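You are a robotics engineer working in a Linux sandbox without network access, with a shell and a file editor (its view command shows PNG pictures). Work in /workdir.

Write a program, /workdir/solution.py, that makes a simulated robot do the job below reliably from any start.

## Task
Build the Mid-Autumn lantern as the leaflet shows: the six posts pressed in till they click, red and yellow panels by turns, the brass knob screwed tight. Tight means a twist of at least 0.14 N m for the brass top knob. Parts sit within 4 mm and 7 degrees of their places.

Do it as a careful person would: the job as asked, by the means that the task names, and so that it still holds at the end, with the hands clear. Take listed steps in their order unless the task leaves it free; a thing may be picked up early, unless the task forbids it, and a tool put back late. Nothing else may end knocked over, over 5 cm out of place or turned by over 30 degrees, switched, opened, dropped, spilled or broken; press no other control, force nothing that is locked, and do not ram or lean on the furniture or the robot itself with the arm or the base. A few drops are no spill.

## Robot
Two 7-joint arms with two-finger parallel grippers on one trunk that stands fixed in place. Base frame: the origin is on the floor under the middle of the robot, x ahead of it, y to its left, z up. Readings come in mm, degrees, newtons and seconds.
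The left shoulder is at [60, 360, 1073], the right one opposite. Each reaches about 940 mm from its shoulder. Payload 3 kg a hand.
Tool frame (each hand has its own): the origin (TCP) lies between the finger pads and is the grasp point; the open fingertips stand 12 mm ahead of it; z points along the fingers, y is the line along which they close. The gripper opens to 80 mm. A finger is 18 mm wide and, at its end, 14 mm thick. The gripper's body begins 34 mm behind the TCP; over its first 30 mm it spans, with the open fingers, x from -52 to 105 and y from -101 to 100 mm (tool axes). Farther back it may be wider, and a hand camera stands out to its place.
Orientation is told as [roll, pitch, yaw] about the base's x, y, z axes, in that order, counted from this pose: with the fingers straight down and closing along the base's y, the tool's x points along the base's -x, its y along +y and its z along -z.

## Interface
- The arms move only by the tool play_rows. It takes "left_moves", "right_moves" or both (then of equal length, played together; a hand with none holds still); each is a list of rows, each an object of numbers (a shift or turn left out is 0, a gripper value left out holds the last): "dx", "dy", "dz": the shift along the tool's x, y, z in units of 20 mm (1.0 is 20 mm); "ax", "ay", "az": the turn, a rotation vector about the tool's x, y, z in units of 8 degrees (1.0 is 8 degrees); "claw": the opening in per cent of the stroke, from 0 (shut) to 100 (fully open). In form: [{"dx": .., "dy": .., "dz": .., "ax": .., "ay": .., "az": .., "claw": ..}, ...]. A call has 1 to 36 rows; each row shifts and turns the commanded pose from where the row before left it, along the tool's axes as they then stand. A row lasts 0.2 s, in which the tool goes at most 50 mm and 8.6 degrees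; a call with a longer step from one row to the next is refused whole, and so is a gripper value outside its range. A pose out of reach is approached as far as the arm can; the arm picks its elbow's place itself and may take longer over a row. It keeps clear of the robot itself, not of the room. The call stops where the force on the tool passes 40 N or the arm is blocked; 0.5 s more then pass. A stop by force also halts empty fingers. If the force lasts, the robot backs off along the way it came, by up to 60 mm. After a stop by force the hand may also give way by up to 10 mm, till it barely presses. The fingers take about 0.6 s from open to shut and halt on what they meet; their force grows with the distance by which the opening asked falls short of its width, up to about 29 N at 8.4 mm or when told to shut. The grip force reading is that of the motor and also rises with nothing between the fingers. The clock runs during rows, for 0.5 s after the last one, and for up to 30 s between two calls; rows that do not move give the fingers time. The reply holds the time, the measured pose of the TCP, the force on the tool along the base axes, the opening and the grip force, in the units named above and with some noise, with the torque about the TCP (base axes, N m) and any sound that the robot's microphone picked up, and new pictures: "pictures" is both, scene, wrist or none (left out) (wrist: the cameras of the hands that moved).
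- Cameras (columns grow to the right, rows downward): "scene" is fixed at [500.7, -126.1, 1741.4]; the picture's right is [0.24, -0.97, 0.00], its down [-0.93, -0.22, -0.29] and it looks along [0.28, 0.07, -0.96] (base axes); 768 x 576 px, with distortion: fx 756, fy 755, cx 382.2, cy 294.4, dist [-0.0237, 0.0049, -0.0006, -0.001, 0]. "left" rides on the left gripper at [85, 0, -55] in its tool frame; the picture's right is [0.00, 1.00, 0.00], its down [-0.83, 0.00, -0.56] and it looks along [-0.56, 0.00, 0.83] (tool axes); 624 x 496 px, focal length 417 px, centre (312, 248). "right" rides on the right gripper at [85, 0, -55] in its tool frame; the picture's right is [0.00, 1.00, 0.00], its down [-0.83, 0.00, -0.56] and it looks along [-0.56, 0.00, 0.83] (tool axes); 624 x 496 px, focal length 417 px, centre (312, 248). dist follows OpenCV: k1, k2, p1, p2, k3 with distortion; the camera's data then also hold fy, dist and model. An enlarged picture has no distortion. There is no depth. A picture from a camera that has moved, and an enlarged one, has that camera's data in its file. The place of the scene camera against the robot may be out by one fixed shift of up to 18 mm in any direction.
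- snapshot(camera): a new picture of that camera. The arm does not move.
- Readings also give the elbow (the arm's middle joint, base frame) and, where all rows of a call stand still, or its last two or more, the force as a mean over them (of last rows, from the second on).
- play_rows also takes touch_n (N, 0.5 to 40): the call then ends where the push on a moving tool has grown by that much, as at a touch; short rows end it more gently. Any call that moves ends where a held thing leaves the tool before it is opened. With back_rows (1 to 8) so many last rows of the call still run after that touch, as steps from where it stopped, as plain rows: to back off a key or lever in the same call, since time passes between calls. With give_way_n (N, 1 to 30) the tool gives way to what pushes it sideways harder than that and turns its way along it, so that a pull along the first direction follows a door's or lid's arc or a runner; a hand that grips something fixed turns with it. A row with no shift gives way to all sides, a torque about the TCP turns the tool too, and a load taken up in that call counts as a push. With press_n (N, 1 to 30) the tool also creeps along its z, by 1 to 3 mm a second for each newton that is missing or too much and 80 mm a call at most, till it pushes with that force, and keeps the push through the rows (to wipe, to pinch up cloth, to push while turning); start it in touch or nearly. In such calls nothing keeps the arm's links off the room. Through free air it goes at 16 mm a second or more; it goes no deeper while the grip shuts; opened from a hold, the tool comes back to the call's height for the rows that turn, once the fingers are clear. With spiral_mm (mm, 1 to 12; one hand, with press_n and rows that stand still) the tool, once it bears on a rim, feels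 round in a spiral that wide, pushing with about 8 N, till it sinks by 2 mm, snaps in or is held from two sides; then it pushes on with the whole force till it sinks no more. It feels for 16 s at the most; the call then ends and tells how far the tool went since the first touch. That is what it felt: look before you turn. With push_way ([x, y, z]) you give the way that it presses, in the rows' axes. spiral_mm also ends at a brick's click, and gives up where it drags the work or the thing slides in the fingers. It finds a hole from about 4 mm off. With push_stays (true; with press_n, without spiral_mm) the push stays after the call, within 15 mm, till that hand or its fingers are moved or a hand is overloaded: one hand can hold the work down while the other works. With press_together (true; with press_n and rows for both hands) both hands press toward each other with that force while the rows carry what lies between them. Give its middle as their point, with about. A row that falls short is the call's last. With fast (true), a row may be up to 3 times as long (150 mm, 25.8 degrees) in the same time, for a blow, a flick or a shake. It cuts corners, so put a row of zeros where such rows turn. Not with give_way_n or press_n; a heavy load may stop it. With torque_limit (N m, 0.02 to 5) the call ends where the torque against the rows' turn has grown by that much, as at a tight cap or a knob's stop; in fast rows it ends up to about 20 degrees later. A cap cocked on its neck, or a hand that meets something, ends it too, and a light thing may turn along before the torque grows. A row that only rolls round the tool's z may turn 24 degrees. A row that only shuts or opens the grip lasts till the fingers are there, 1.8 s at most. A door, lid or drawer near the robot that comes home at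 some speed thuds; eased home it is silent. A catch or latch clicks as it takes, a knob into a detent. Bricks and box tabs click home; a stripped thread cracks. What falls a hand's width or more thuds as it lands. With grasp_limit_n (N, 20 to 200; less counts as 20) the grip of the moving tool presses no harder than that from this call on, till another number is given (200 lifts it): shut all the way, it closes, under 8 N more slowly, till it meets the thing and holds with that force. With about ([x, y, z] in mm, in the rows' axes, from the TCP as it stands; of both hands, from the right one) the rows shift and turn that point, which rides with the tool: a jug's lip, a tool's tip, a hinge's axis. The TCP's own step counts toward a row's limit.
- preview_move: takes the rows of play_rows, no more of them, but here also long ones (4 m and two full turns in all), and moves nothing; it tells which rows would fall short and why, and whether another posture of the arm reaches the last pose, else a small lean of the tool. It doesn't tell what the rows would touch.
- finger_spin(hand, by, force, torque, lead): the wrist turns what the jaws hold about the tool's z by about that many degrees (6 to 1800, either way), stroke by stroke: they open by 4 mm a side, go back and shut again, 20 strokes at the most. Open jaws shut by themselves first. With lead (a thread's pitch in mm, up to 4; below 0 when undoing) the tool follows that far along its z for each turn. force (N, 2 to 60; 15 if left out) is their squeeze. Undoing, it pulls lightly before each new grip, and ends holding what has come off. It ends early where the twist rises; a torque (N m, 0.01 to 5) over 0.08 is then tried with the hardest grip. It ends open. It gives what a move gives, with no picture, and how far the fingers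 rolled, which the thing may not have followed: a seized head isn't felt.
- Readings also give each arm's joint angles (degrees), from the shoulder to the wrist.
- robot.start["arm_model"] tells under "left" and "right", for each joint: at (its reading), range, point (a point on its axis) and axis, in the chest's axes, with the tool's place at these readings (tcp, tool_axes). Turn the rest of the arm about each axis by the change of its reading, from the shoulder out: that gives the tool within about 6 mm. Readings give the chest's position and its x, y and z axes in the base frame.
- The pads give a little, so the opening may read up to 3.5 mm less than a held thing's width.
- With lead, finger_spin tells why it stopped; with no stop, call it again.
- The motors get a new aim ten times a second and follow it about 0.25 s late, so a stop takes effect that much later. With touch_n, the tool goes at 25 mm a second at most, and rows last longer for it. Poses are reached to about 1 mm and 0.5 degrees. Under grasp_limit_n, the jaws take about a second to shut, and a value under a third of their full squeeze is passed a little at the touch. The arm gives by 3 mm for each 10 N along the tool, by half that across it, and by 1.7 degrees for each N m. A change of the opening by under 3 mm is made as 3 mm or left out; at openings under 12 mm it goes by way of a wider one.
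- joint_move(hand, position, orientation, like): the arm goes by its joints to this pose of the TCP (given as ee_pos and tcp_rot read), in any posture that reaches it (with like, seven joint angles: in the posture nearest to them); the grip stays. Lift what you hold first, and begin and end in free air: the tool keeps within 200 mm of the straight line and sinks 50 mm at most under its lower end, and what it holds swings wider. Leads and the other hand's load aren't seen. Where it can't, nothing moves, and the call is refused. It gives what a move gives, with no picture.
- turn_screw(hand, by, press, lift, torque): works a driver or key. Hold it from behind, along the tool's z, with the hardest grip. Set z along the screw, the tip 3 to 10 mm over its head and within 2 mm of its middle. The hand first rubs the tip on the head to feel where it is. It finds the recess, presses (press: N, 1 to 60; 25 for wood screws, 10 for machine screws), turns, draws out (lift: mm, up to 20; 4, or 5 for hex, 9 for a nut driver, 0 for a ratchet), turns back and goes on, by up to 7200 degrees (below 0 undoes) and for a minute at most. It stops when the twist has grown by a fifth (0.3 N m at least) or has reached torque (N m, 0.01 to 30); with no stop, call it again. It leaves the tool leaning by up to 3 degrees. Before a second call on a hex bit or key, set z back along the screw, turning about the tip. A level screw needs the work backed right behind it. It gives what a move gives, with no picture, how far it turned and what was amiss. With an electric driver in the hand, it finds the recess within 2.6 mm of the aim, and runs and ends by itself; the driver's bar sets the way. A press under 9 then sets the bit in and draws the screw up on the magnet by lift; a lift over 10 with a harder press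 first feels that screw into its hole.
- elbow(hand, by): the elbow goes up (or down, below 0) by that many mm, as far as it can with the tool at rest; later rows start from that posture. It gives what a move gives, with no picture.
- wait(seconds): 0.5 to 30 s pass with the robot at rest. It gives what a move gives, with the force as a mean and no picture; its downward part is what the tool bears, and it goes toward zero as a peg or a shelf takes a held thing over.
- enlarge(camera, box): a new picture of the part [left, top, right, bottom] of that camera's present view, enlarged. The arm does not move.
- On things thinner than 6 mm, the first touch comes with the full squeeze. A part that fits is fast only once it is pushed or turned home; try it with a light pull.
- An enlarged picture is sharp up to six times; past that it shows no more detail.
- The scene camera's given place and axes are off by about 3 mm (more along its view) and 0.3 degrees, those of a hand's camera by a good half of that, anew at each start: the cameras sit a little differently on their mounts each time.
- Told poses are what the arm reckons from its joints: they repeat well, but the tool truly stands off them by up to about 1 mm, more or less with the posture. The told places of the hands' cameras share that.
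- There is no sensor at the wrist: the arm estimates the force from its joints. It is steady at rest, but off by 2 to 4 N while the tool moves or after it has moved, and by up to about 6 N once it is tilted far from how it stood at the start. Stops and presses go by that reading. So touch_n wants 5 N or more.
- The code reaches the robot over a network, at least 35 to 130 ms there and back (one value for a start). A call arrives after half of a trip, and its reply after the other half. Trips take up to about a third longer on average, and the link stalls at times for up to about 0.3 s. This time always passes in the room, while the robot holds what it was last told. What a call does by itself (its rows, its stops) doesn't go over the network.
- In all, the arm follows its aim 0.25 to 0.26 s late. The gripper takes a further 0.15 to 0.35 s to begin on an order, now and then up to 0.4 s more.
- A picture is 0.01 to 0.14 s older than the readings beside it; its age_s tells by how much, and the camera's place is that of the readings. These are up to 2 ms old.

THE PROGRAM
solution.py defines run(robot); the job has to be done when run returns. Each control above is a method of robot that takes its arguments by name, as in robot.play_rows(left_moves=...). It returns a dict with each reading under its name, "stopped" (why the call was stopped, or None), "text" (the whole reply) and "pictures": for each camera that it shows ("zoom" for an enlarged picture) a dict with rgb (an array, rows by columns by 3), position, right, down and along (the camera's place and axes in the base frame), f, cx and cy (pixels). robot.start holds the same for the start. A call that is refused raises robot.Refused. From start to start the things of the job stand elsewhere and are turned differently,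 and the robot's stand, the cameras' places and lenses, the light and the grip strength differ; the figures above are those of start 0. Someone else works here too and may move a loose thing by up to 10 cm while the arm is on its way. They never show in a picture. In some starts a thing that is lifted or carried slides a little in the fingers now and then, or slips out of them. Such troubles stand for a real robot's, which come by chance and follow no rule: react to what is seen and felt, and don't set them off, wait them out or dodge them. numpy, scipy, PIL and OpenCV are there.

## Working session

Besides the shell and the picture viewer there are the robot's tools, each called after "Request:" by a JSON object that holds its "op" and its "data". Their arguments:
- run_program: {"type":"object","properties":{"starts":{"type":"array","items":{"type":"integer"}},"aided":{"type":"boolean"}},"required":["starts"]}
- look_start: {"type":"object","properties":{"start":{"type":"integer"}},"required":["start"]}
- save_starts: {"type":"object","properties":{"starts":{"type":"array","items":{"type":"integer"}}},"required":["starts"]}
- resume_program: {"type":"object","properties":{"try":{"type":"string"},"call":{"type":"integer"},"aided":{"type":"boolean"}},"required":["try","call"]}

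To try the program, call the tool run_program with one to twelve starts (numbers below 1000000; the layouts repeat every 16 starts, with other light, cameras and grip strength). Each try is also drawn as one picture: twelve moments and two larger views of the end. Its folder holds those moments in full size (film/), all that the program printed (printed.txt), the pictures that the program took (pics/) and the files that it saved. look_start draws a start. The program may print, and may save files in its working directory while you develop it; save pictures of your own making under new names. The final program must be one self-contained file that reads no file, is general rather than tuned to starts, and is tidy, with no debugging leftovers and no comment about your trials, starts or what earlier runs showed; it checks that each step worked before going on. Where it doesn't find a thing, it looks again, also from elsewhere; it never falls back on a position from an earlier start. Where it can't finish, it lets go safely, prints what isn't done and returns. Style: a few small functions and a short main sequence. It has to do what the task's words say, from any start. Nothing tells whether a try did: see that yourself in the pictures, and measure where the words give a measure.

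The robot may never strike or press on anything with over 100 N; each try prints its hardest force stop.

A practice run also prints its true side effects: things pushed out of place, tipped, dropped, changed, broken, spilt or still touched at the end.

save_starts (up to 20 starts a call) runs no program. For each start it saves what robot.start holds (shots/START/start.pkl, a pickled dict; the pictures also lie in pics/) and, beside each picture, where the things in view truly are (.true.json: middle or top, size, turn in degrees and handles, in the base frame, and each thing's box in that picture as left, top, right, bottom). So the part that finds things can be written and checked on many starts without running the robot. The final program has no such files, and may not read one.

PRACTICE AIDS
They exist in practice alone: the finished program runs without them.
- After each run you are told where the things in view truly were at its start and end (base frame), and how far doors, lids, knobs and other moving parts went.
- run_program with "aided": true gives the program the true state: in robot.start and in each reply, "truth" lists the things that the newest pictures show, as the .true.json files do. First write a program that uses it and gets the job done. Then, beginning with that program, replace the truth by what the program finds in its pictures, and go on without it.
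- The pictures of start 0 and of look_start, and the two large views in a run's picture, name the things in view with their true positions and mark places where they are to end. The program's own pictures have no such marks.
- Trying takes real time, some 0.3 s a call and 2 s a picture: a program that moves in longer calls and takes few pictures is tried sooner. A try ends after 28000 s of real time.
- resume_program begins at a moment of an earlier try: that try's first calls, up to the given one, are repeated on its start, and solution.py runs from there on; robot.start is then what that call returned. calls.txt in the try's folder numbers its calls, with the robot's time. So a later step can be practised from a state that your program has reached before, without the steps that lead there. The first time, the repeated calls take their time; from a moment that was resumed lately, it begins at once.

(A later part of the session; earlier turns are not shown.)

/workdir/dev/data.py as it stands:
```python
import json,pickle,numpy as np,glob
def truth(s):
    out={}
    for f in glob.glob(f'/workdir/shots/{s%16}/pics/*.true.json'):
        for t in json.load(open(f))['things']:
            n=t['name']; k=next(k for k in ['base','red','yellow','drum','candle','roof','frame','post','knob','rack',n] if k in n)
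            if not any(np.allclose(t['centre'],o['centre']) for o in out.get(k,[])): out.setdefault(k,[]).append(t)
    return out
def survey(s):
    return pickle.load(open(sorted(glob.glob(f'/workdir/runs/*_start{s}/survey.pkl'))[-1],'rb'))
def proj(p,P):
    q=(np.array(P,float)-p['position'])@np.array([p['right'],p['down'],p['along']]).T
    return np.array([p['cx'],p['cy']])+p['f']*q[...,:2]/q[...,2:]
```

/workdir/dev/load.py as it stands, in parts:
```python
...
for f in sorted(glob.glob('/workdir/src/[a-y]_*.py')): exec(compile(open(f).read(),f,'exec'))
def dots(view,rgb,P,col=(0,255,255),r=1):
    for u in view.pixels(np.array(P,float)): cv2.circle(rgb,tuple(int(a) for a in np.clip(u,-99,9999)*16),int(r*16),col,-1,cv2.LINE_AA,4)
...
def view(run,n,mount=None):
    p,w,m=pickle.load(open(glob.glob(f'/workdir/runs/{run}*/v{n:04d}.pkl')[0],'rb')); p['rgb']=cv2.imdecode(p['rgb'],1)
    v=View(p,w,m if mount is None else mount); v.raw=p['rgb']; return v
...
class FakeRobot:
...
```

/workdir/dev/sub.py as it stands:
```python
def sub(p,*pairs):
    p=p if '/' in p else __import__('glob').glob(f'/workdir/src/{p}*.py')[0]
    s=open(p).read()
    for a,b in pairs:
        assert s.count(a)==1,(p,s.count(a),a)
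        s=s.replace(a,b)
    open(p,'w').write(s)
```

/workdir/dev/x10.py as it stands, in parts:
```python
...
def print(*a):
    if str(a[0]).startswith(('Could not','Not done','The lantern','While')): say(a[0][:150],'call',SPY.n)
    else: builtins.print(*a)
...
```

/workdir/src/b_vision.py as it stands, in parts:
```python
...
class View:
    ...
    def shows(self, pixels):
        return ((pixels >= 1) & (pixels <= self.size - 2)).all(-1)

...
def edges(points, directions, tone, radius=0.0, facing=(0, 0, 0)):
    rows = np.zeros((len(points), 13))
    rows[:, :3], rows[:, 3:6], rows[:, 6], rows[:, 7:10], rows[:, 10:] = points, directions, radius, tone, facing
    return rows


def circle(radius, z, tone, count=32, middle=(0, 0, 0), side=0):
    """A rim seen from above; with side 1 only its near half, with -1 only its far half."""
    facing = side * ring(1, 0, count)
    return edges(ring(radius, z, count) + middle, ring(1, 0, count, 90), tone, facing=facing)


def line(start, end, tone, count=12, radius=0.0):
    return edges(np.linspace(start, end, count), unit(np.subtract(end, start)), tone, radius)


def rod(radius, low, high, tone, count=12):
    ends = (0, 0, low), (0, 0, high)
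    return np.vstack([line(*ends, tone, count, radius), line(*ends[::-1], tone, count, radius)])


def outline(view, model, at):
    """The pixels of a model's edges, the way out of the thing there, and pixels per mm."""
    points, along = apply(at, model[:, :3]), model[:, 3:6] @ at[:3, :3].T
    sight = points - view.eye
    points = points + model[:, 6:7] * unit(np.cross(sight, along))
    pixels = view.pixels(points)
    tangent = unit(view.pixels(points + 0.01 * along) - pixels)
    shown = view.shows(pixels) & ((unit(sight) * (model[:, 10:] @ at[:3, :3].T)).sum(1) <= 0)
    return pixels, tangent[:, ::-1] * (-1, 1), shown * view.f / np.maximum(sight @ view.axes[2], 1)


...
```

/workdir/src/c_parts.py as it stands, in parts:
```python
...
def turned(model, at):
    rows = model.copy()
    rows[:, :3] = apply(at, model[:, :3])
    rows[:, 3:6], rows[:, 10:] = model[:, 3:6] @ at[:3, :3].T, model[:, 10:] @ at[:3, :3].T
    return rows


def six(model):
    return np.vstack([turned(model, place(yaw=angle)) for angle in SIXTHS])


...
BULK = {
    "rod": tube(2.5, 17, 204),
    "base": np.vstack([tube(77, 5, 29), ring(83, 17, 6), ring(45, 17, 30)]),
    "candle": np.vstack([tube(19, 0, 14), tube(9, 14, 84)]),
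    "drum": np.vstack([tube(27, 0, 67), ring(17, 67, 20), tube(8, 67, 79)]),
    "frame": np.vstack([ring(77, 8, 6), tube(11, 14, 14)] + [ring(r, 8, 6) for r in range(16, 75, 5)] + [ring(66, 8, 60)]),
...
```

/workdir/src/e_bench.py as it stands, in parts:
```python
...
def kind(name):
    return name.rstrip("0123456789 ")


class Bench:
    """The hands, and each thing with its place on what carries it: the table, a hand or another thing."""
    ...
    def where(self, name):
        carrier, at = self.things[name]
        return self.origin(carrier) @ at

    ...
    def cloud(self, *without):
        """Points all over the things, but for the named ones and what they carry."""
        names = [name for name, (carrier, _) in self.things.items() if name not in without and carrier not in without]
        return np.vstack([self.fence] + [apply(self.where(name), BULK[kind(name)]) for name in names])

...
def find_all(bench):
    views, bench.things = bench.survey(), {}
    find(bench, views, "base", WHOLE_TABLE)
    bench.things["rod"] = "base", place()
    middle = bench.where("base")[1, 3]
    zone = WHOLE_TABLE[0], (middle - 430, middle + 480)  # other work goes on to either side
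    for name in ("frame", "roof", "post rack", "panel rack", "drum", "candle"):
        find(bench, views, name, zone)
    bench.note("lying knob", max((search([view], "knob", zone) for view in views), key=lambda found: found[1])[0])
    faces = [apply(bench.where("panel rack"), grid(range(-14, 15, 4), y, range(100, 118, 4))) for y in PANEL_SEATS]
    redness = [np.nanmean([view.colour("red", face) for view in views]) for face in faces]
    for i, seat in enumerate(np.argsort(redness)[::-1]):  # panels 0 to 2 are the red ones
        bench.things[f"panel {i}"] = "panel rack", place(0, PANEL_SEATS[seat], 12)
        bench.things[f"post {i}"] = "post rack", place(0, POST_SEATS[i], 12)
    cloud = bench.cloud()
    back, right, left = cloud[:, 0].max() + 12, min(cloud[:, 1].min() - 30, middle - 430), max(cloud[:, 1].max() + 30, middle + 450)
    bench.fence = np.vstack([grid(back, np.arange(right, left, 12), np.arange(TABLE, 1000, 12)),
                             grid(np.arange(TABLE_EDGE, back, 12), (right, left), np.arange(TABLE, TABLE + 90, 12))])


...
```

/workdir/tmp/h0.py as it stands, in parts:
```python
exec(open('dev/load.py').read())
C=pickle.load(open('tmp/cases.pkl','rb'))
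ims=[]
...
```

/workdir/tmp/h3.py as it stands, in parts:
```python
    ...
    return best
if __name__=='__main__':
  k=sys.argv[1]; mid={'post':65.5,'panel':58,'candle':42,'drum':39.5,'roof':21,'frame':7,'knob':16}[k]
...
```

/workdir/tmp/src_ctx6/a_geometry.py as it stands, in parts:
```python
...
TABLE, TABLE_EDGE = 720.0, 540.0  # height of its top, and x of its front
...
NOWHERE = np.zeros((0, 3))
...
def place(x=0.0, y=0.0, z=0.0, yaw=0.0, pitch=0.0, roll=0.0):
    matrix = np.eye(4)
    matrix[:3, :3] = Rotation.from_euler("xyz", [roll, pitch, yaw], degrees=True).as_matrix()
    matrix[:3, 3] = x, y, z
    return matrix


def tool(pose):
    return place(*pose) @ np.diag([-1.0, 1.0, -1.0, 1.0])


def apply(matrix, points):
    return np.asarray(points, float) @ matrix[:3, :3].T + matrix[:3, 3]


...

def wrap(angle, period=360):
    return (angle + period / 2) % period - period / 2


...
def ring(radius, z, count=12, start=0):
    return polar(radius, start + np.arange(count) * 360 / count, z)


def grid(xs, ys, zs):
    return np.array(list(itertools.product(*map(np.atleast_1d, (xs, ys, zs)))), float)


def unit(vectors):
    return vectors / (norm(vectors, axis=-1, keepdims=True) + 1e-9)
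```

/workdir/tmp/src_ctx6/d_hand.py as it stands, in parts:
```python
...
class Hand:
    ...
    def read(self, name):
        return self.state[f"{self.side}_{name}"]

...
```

View /workdir/tmp/m.png

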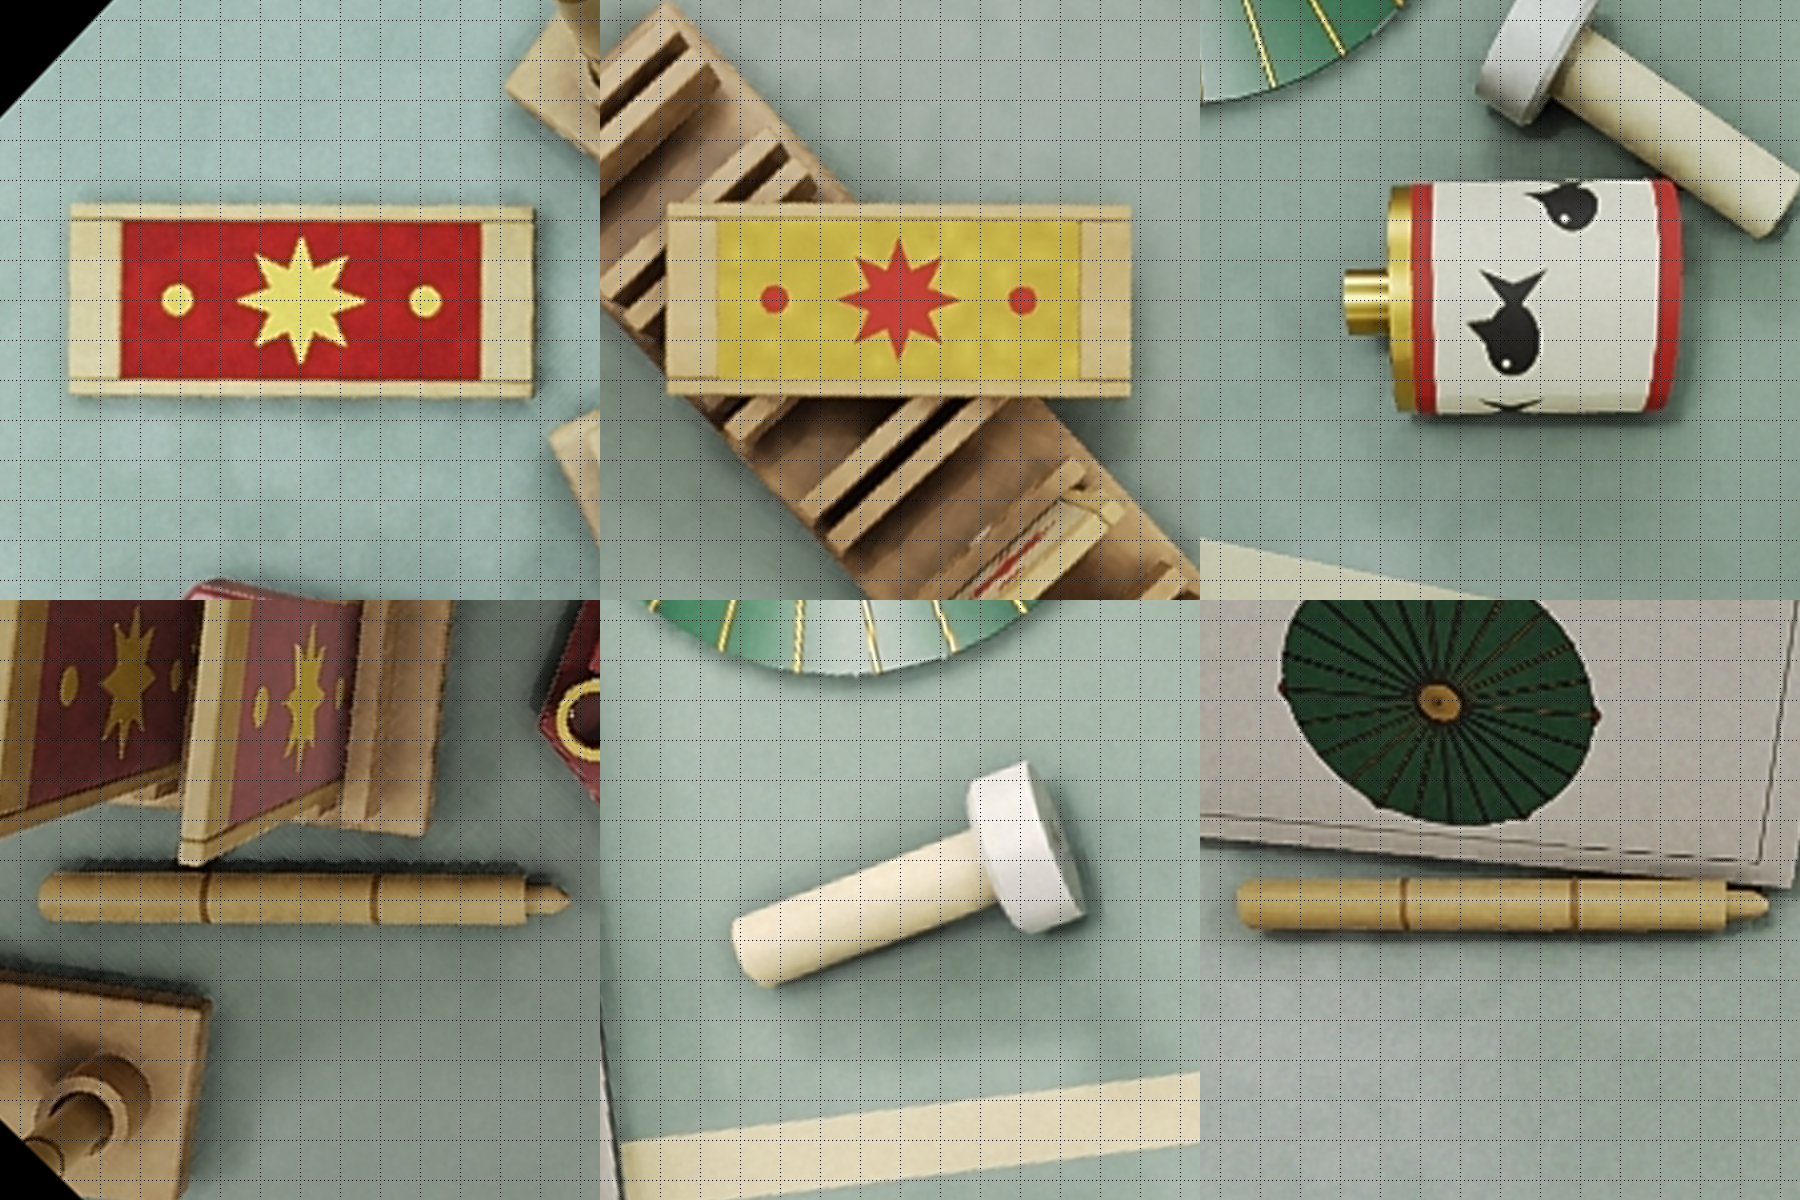

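```bash
cd /workdir && cat > tmp/ed.py <<'E'
exec(open('dev/sub.py').read())
sub('a_',('''def tool(pose):''','''def places(points, turns):
    matrices = np.tile(np.eye(4), (len(points), 1, 1))
    matrices[:, :3, 3], matrices[:, :3, :3] = points, turns.as_matrix()
    return matrices


def tool(pose):'''),
('''def wrap(angle''','''def tilt(at):
    return np.degrees(np.arccos(np.clip(at[2, 2], -1, 1)))


def wrap(angle'''))
sub('b_',('''    """The pixels of a model's edges, the way out of the thing there, and pixels per mm."""
    points, along = apply(at, model[:, :3]), model[:, 3:6] @ at[:3, :3].T
    sight = points - view.eye
''','''    """The pixels of a model's edges, the way out of the thing there, and pixels per mm; for one place or many."""
    points, along, facing = (model[:, i:i + 3] @ at[..., :3, :3].swapaxes(-1, -2) for i in (0, 3, 10))
    points = points + at[..., None, :3, 3]
    sight = points - view.eye
'''),
('''((unit(sight) * (model[:, 10:] @ at[:3, :3].T)).sum(1) <= 0)
    return pixels, tangent[:, ::-1]''','''((sight * facing).sum(-1) <= 0)
    return pixels, tangent[..., ::-1]'''))
E
python tmp/ed.py
cat > src/c_shapes.py <<'E'


# ---------------------------------------------------------------- finding a part that lies any way round

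def dots(points, facing=(0, 0, 0)):
    return edges(points, 0, 0, facing=facing)


def band(radius, z, count=12):
    return circle(radius, z, 0, count, side=1)


def faces(model):
    """The same on both faces of a panel."""
    model[:, 10:] = 0, 1, 0
    return np.vstack([model, turned(model, place(yaw=180))])


def panel_shape(silk):
    return [("red", silk, faces(dots(np.vstack([grid((-16, 16), 1, (17, 32, 48, 68, 84, 99)), grid(0, 1, (17, 37, 79, 99))])))),
            ("red", -silk, faces(dots(np.vstack([grid((-5, 5), 1, (53, 63)), grid(0, 1, (27, 58, 89))])))),
            ("gold", 0.5, dots(grid((-18, 0, 18), 0, (6, 110)))),
            ("edge", 2, faces(np.vstack([line((x, 2, 4), (x, 2, 112), 0, 7) for x in (-24, 24)]
                                        + [line((-20, 2, z), (20, 2, z), 0, 4) for z in (0, 116)])))]


# name: [(colour or "edge", weight, edges)]
SHAPES = {
    "candle": [("brass", 1, dots(grid(0, 0, (35, 50, 65, 78)))), ("gold", -0.5, dots(ring(13, 7, 6))),
               ("edge", 2, rod(9, 28, 81, 0, 7)), ("edge", 1, rod(19, 3, 11, 0, 2)),
               ("edge", 2, np.vstack([band(19, 0), band(19, 14), band(9, 84, 8)]))],
    "drum": [("red", 1, np.vstack([band(27, 2.5), band(27, 59.5)])), ("brass", 1, np.vstack([band(27, 65), dots(ring(18, 67, 6), (0, 0, 1))])),
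             ("edge", 2, rod(27, 3, 64, 0, 7)), ("edge", 2, np.vstack([band(27, 0), band(27, 67)]))],
    "knob": [("gold", 2, dots(np.vstack([ring(6, 4, 3), ring(6, 14, 3, 60), grid(0, 0, (22, 25, 28))]))),
             ("edge", 2, rod(11, 2, 16, 0, 4)), ("edge", 1, band(11, 0)), ("edge", 1, np.vstack([rod(4, 26, 26.1, 0, 1), rod(2.5, 29, 29.1, 0, 1)]))],
    "post": [("gold", 2, dots(grid(0, 0, np.linspace(3, 126, 9)))), ("edge", 3, rod(6, 4, 116, 0, 10)),
             ("edge", 0.5, rod(3.4, 123, 126, 0, 2)), ("edge", 1, np.vstack([band(6, z, 8) for z in (0, 40, 84, 120)]))],
    "frame": [("red", 2, dots(np.vstack([ring(r, 7, 6) for r in (20, 40, 60)] + [ring(59, 7, 6, 30)]))),
              ("red", -1, dots(np.vstack([ring(38, 4, 6, 30), ring(76, 4, 6, 30)]))), ("edge", 2, six(line((60, 24, 8), (51, 40, 8), 0, 2)))],
    "roof": [("green", 2, dots(np.vstack([ring(73, 5, 11), ring(50, 16, 7)]))), ("brass", 1, dots(ring(8, 42, 4))),
             ("edge", 2, circle(79, 3, 0, 17)), ("edge", 1, circle(13, 42, 0, 8))],
    **{f"panel {i}": panel_shape(1 if i < 3 else -1) for i in range(6)},
}


class Scene:
    """A view in which to look for a thing, with the depth of the known things that may hide it."""

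    def __init__(self, view, cloud):
        self.view, self.fields = view, {}
        pixels, depth = view.pixels(cloud), (cloud - view.eye) @ view.axes[2]
        shown = view.shows(pixels) & (depth > 50)
        self.depth = np.full(view.size[::-1], 1e4, "f4")
        np.minimum.at(self.depth, tuple(pixels[shown, ::-1].round().astype(int).T), depth[shown])
        self.depth = cv2.erode(self.depth, np.ones([int(view.f / 48)] * 2))
        down, across = (np.indices(self.depth.shape) - view.centre[::-1, None, None]) / view.f
        self.depth[(down > 0.27) & (abs(across) > 0.36)] = 0

    def edge_field(self, blur):
        """For each pixel a complex number: its size tells how clear an edge is, its angle is twice the normal's."""
        if blur not in self.fields:
            width = blur * self.view.f / 350
            smooth = cv2.GaussianBlur(np.log(self.view.rgb), (0, 0), width)
            field = ((np.gradient(smooth, axis=1) + 1j * np.gradient(smooth, axis=0)) ** 2).sum(2) * (1 + width ** 2)
            self.fields[blur] = field / (np.sqrt(abs(field)) + 0.05) ** 2
        return self.fields[blur]

    def match(self, colour, model, at, blur):
        pixels, normals, scale = outline(self.view, model, at)
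        u, v = np.moveaxis(np.clip(pixels + 0.5, 0, self.view.size - 1).astype(int), -1, 0)
        if colour == "edge":
            found = (self.edge_field(blur)[v, u] * (normals @ (1, -1j)) ** 2).real
        else:
            found = self.view.colours[colour][v, u]
        return np.where(scale * (self.depth[v, u] + 15) > self.view.f, found, np.nan)


def resemblance(scenes, shape, at, blur):
    """For each of the places: how well the shape matches the scenes there."""
    score = 0
    for colour, weight, model in shape:
        found = np.hstack([scene.match(colour, model, at, blur) for scene in scenes])
        least = len(model) * (0.8 if model[:, 10:].any() else 2)
        score += abs(weight) * np.nansum(found if weight > 0 else 1 - found, 1) / np.maximum(np.isfinite(found).sum(1), least)
    return score / sum(abs(weight) for _, weight, _ in shape)


def hunt(views, name, area, cloud):
    """Tries places by chance where something unknown shows, and varies the best ones less and less.

    Gives the place and how well it matches.
    """
    chance, scenes, known = np.random.default_rng(0), [Scene(view, cloud) for view in views], KDTree(cloud)
    foot = place(z=-BULK[kind(name)][:, 2].max() / 2)
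    shape = [(colour, weight, turned(model, foot)) for colour, weight, model in SHAPES.get(name) or SHAPES[kind(name)]]
    body = apply(foot, chance.permutation(BULK[kind(name)])[:30])
    spots = grid(np.arange(*area[0], 5), np.arange(*area[1], 5), np.arange(TABLE + 3, TABLE + 90, 5))
    bare = np.array([view.colour("bare", spots) for view in views])
    spots = spots[(np.nansum(1 - bare, 0) > 1.5) & (np.nansum(bare, 0) < 0.5) & (known.query(spots, distance_upper_bound=9)[0] > 5)]
    if not len(spots):
        return place(), 0
    tried = places(chance.choice(spots, 100000), Rotation.random(100000, chance))
    for spread in np.geomspace(8, 0.3, 12):
        blur = 3.5 if spread > 4 else 2 if spread > 1.5 else 0.7
        scores = np.hstack([resemblance(scenes, shape, tried[i:i + 2000], blur) for i in range(0, len(tried), 2000)])
        keep = np.argsort(-scores)[:3000]
        points = body @ tried[keep, :3, :3].swapaxes(1, 2) + tried[keep, None, :3, 3]
        scores = scores[keep] - 0.5 * ((known.query(points, distance_upper_bound=5)[0] < 3.5) | (points[..., 2] < TABLE - 2)).mean(1)
        best = tried[keep[np.argsort(-scores)[:int(50 * spread)]]]
        shifts, turns = chance.normal(size=(2, 30 * len(best), 3)) * chance.random((2, 30 * len(best), 1)) * spread
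        changes = places(shifts * (1, 1, 2), Rotation.from_rotvec(turns * 1.5 / norm(body, axis=1).max()))
        changes[::7] = changes[::7] @ place(pitch=180)
        tried = np.vstack([best, np.repeat(best, 30, 0) @ changes])
    return best[0] @ foot, scores.max()
E
cat > tmp/h1.py <<'E'
exec(open('dev/load.py').read().replace('def dots','def dots_'))
import time
C=pickle.load(open('tmp/cases.pkl','rb'))
def bench_of(run,dump):
    b=Bench(FakeRobot()); b.__dict__.update(pickle.load(open(f'runs/{run}/{dump}.pkl','rb'))['bench']); return b
def crop(v,name,at,c,txt):
    im=v.raw.copy(); im=cv2.resize(im,None,fx=2,fy=2)
    for col,w,m in SHAPES.get(name) or SHAPES[kind(name)]:
        px,_,s=outline(v,m,at)
        for u in px[s>0]: cv2.circle(im,tuple(int(a) for a in (u*2+.5)*16),24,(0,255,255) if col=='edge' else (0,0,255),-1,cv2.LINE_AA,4)
    u=2*np.clip(v.pixels(np.array(c)),(125,100),(499,396)).astype(int); im=im[u[1]-200:u[1]+200,u[0]-250:u[0]+250].copy()
    cv2.putText(im,txt,(3,28),0,1,(0,0,255),2); return im
if __name__=='__main__':
  for i in [int(a) for a in sys.argv[1:]]:
    run,name,ns,t,dump=C[i]; vs=[view(run,n) for n in ns]; b=bench_of(run,dump); t0=time.time()
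    last=b.lost[name]; at,s=hunt(vs,name,[(max(540,last[0,3]-220),min(920,last[0,3]+220)),(last[1,3]-230,last[1,3]+230)],b.cloud())
    c=apply(at,(0,0,BULK[kind(name)][:,2].max()/2))
    print(i,name,f'{s:.2f}','err',(c-t['centre']).round(1),'tilt',round(tilt(at)),t['tilt'],f'{time.time()-t0:.0f}s',flush=True)
    v=min(vs,key=lambda v:norm(v.pixels(c)-(312,200))); pickle.dump((at,s,crop(v,name,at,c,f'{i} {s:.2f}')),open(f'tmp/hunt{i}.pkl','wb'))
E
cat > tmp/par.sh <<'E'
# par.sh script a b c ... : splits the arguments over two processes
export OMP_NUM_THREADS=1 OPENBLAS_NUM_THREADS=1; s=$1; shift; A=(); B=(); i=0
for x in "$@"; do if ((i++%2)); then B+=($x); else A+=($x); fi; done
timeout 570 python $s ${A[@]} > tmp/pa.txt 2>&1 & timeout 570 python $s ${B[@]} > tmp/pb.txt 2>&1; wait; cat tmp/pa.txt tmp/pb.txt | sort -s -n -k1,1
E
bash tmp/par.sh tmp/h1.py $(seq 0 31)
```

```text
0 candle 0.71 err [ 0.8 -1.1  1. ] tilt 97 97 9s
1 candle 0.73 err [-0.4  0.1 -1.3] tilt 100 98 9s
2 candle 0.75 err [-0.3  0.6 -1.3] tilt 98 97 9s
3 candle 0.70 err [ 0.9 -0.5 -0.7] tilt 98 98 9s
4 candle 0.72 err [0.2 0.7 0.7] tilt 99 98 9s
5 candle 0.74 err [-0.2 -0.9  0.1] tilt 98 98 9s
6 candle 0.66 err [ 1.3 -1.3 -2. ] tilt 95 92 7s
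7 candle 0.50 err [304.7 -48.3  26. ] tilt 41 98 7s
8 drum 0.74 err [-0.7 -0.6 -0. ] tilt 91 90 11s
9 drum 0.76 err [-2.  -0.6 -0.6] tilt 91 90 11s
10 drum 0.72 err [-1.2  0.8 -0.1] tilt 145 146 11s
11 drum 0.63 err [-0.8  0.5  0.3] tilt 1 0 11s
12 drum 0.63 err [-0.2  0.1  0.9] tilt 1 0 12s
13 panel 2 0.63 err [  10.7 -159.4   47.5] tilt 167 97 13s
14 panel 1 0.79 err [-0.8 -0.9  1. ] tilt 81 79 13s
15 panel 3 0.81 err [ 1.2  0.3 -1.3] tilt 99 82 14s
16 panel 2 0.84 err [-0.3 -0.7 -1.5] tilt 92 90 13s
17 panel 2 0.88 err [-0.2 -0.5 -0.2] tilt 90 90 13s
18 panel 3 0.86 err [ 0.1 -0.3 -1.2] tilt 77 103 13s
19 panel 0 0.87 err [0.4 0.7 0.3] tilt 90 90 13s
20 panel 1 0.88 err [109.3  82.2 -19.2] tilt 89 83 13s
21 panel 2 0.86 err [-1.4 -0.5  0.8] tilt 89 90 13s
22 panel 1 0.79 err [-0.3  0.   0.5] tilt 82 98 13s
23 panel 2 0.79 err [-51.  185.1   7.6] tilt 81 90 13s
24 panel 4 0.77 err [-0.3  1.   0.4] tilt 91 90 13s
25 post 3 0.70 err [-1.4 -1.8  2.7] tilt 96 97 10s
26 post 3 0.67 err [-11.4   1.8  45.5] tilt 44 90 10s
27 post 2 0.65 err [  99.8 -147.    50.4] tilt 180 90 10s
28 post 3 0.66 err [-8.8  4.  18. ] tilt 65 90 10s
29 post 3 0.67 err [ 30.7 -36.3  52.6] tilt 0 106 10s
30 post 1 0.64 err [-0.3  1.2 -0.5] tilt 89 90 10s
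31 post 1 0.63 err [-0.6 -1.1 -1. ] tilt 25 25 12s
```

```bash
cd /workdir && python - <<'E'
s=open('tmp/h1.py').read()
i=s.index("    last=b.lost[name]")
s=s[:i]+'''    b.fence=NOWHERE; last=b.lost[name]; cloud=b.cloud(); out=[]; got=False
    for k in range(6):
        at,s=hunt(vs,name,[(max(530,last[0,3]-220),min(920,last[0,3]+220)),(last[1,3]-230,last[1,3]+230)],cloud)
        c=apply(at,(0,0,BULK[kind(name)][:,2].max()/2)); cloud=np.vstack([cloud,apply(at,BULK[kind(name)])])
        if norm(c-t['centre'])<25 and not got:
            out.append(f'*{s:.2f} {(c-t["centre"]).round(1)} tilt {tilt(at):.0f}/{t["tilt"]}'); got=True
            v=min(vs,key=lambda v:norm(v.pixels(c)-(312,200))); pickle.dump((at,s,crop(v,name,at,c,f'{i} {s:.2f}')),open(f'tmp/hunt{i}.pkl','wb'))
        else:
            T=[x for l in open(f'runs/{run}/truth.txt') if int(l.split(' ',1)[0]) in ns for x in eval(l.split(' ',1)[1]) if kind(name) in x['name'] and 'rack' not in x['name']]
            other=min(norm(c-x['centre']) for x in T)
            out.append(f'other {s:.2f}' if other<6 else f'FALSE {s:.2f} {c.round()} t{tilt(at):.0f} d{other:.0f}')
            if other>=6: break
    print(i,name,*out,sep=' | ',flush=True)
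'''
open('tmp/h1.py','w').write(s)
E
bash tmp/par.sh tmp/h1.py $(seq 0 31)
```

```text
0 | candle | *0.74 [ 0.5 -0.5 -0.4] tilt 98/97 | FALSE 0.45 [588. 390. 738.] t98 d142
1 | candle | *0.73 [-0.5 -0.  -1.2] tilt 100/98 | FALSE 0.54 [671. 308. 761.] t108 d28
2 | candle | *0.75 [-0.4  0.5 -0.8] tilt 97/97 | FALSE 0.46 [880. 248. 760.] t44 d322
3 | candle | *0.70 [ 0.8 -0.6 -0.3] tilt 98/98 | FALSE 0.44 [593. 393. 737.] t105 d185
4 | candle | *0.73 [0.2 0.7 0.9] tilt 99/98 | FALSE 0.50 [669. 182. 749.] t103 d16
5 | candle | *0.74 [-0.3 -0.9  0.1] tilt 98/98 | FALSE 0.46 [884. 251. 754.] t51 d118
6 | candle | *0.66 [ 1.5 -1.4 -3.2] tilt 93/92 | FALSE 0.46 [800. -34. 755.] t136 d145
7 | candle | *0.77 [-0.6 -0.3 -0.5] tilt 100/98 | FALSE 0.50 [873.  64. 757.] t42 d310
8 | drum | *0.74 [-0.6 -0.7  0.8] tilt 91/90 | FALSE 0.46 [652. 363. 754.] t90 d8
9 | drum | *0.76 [-2.  -0.8  0. ] tilt 90/90 | FALSE 0.40 [647. 150. 753.] t79 d219
10 | drum | *0.72 [-1.2  1.1 -0.3] tilt 145/146 | FALSE 0.49 [644. 252. 772.] t150 d15
11 | drum | *0.64 [-0.4  0.9 -0.3] tilt 1/0 | FALSE 0.42 [616. -12. 765.] t14 d230
12 | drum | *0.63 [-0.1 -0.   0.4] tilt 1/0 | FALSE 0.39 [649. 403. 797.] t139 d40
13 | panel 2 | *0.79 [-0.1  0.2 -0.1] tilt 84/97 | FALSE 0.63 [ 726. -276.  793.] t171 d69
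14 | panel 1 | *0.79 [ 0.9  0.9 -4.7] tilt 100/79 | FALSE 0.64 [772. -46. 775.] t35 d184
15 | panel 3 | *0.81 [ 0.6  0.2 -1.2] tilt 97/82 | FALSE 0.70 [ 679. -240.  750.] t82 d15
16 | panel 2 | *0.83 [-0.4 -0.6 -1.9] tilt 88/90 | other 0.77 | FALSE 0.62 [646. -57. 762.] t82 d32
17 | panel 2 | *0.88 [-0.1 -0.5 -0.3] tilt 90/90 | other 0.77 | other 0.78 | FALSE 0.77 [ 674. -146.  738.] t79 d13
18 | panel 3 | *0.84 [-0.  -0.7 -0.8] tilt 102/103 | FALSE 0.69 [ 699. -210.  814.] t168 d39
19 | panel 0 | *0.87 [ 0.5  1.  -0.1] tilt 90/90 | other 0.81 | FALSE 0.69 [ 719. -161.  741.] t90 d11
20 | panel 1 | other 0.88 | *0.79 [-0.9  0.6  0.7] tilt 84/83 | FALSE 0.78 [ 716. -161.  738.] t91 d9
21 | panel 2 | *0.86 [-1.4 -0.5  0.8] tilt 90/90 | other 0.82 | FALSE 0.73 [ 722. -158.  737.] t98 d15
22 | panel 1 | *0.77 [-0.4 -0.4  1.1] tilt 81/98 | other 0.69 | FALSE 0.66 [710.  65. 738.] t81 d9
23 | panel 2 | *0.78 [-0.4 -0.1  0.6] tilt 89/90 | other 0.79 | FALSE 0.70 [706.  67. 739.] t102 d10
24 | panel 4 | *0.77 [-0.2  0.8  1.6] tilt 91/90 | FALSE 0.66 [ 690. -269.  765.] t71 d11
25 | post 3 | FALSE 0.66 [ 641. -250.  744.] t84 d30
26 | post 3 | FALSE 0.69 [ 898. -256.  766.] t134 d41
27 | post 2 | FALSE 0.66 [ 802. -375.  800.] t0 d27
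28 | post 3 | FALSE 0.68 [ 894. -104.  753.] t29 d34
29 | post 3 | *0.64 [-0.8  0.6  1.9] tilt 107/106 | other 0.67 | other 0.63 | FALSE 0.60 [ 680. -368.  800.] t10 d106
30 | post 1 | *0.64 [-0.5  1.4 -0.2] tilt 92/90 | FALSE 0.51 [ 749. -249.  727.] t95 d73
31 | post 1 | *0.63 [-0.2 -1.5 -1.6] tilt 25/25 | FALSE 0.54 [ 668. -247.  789.] t11 d101
```

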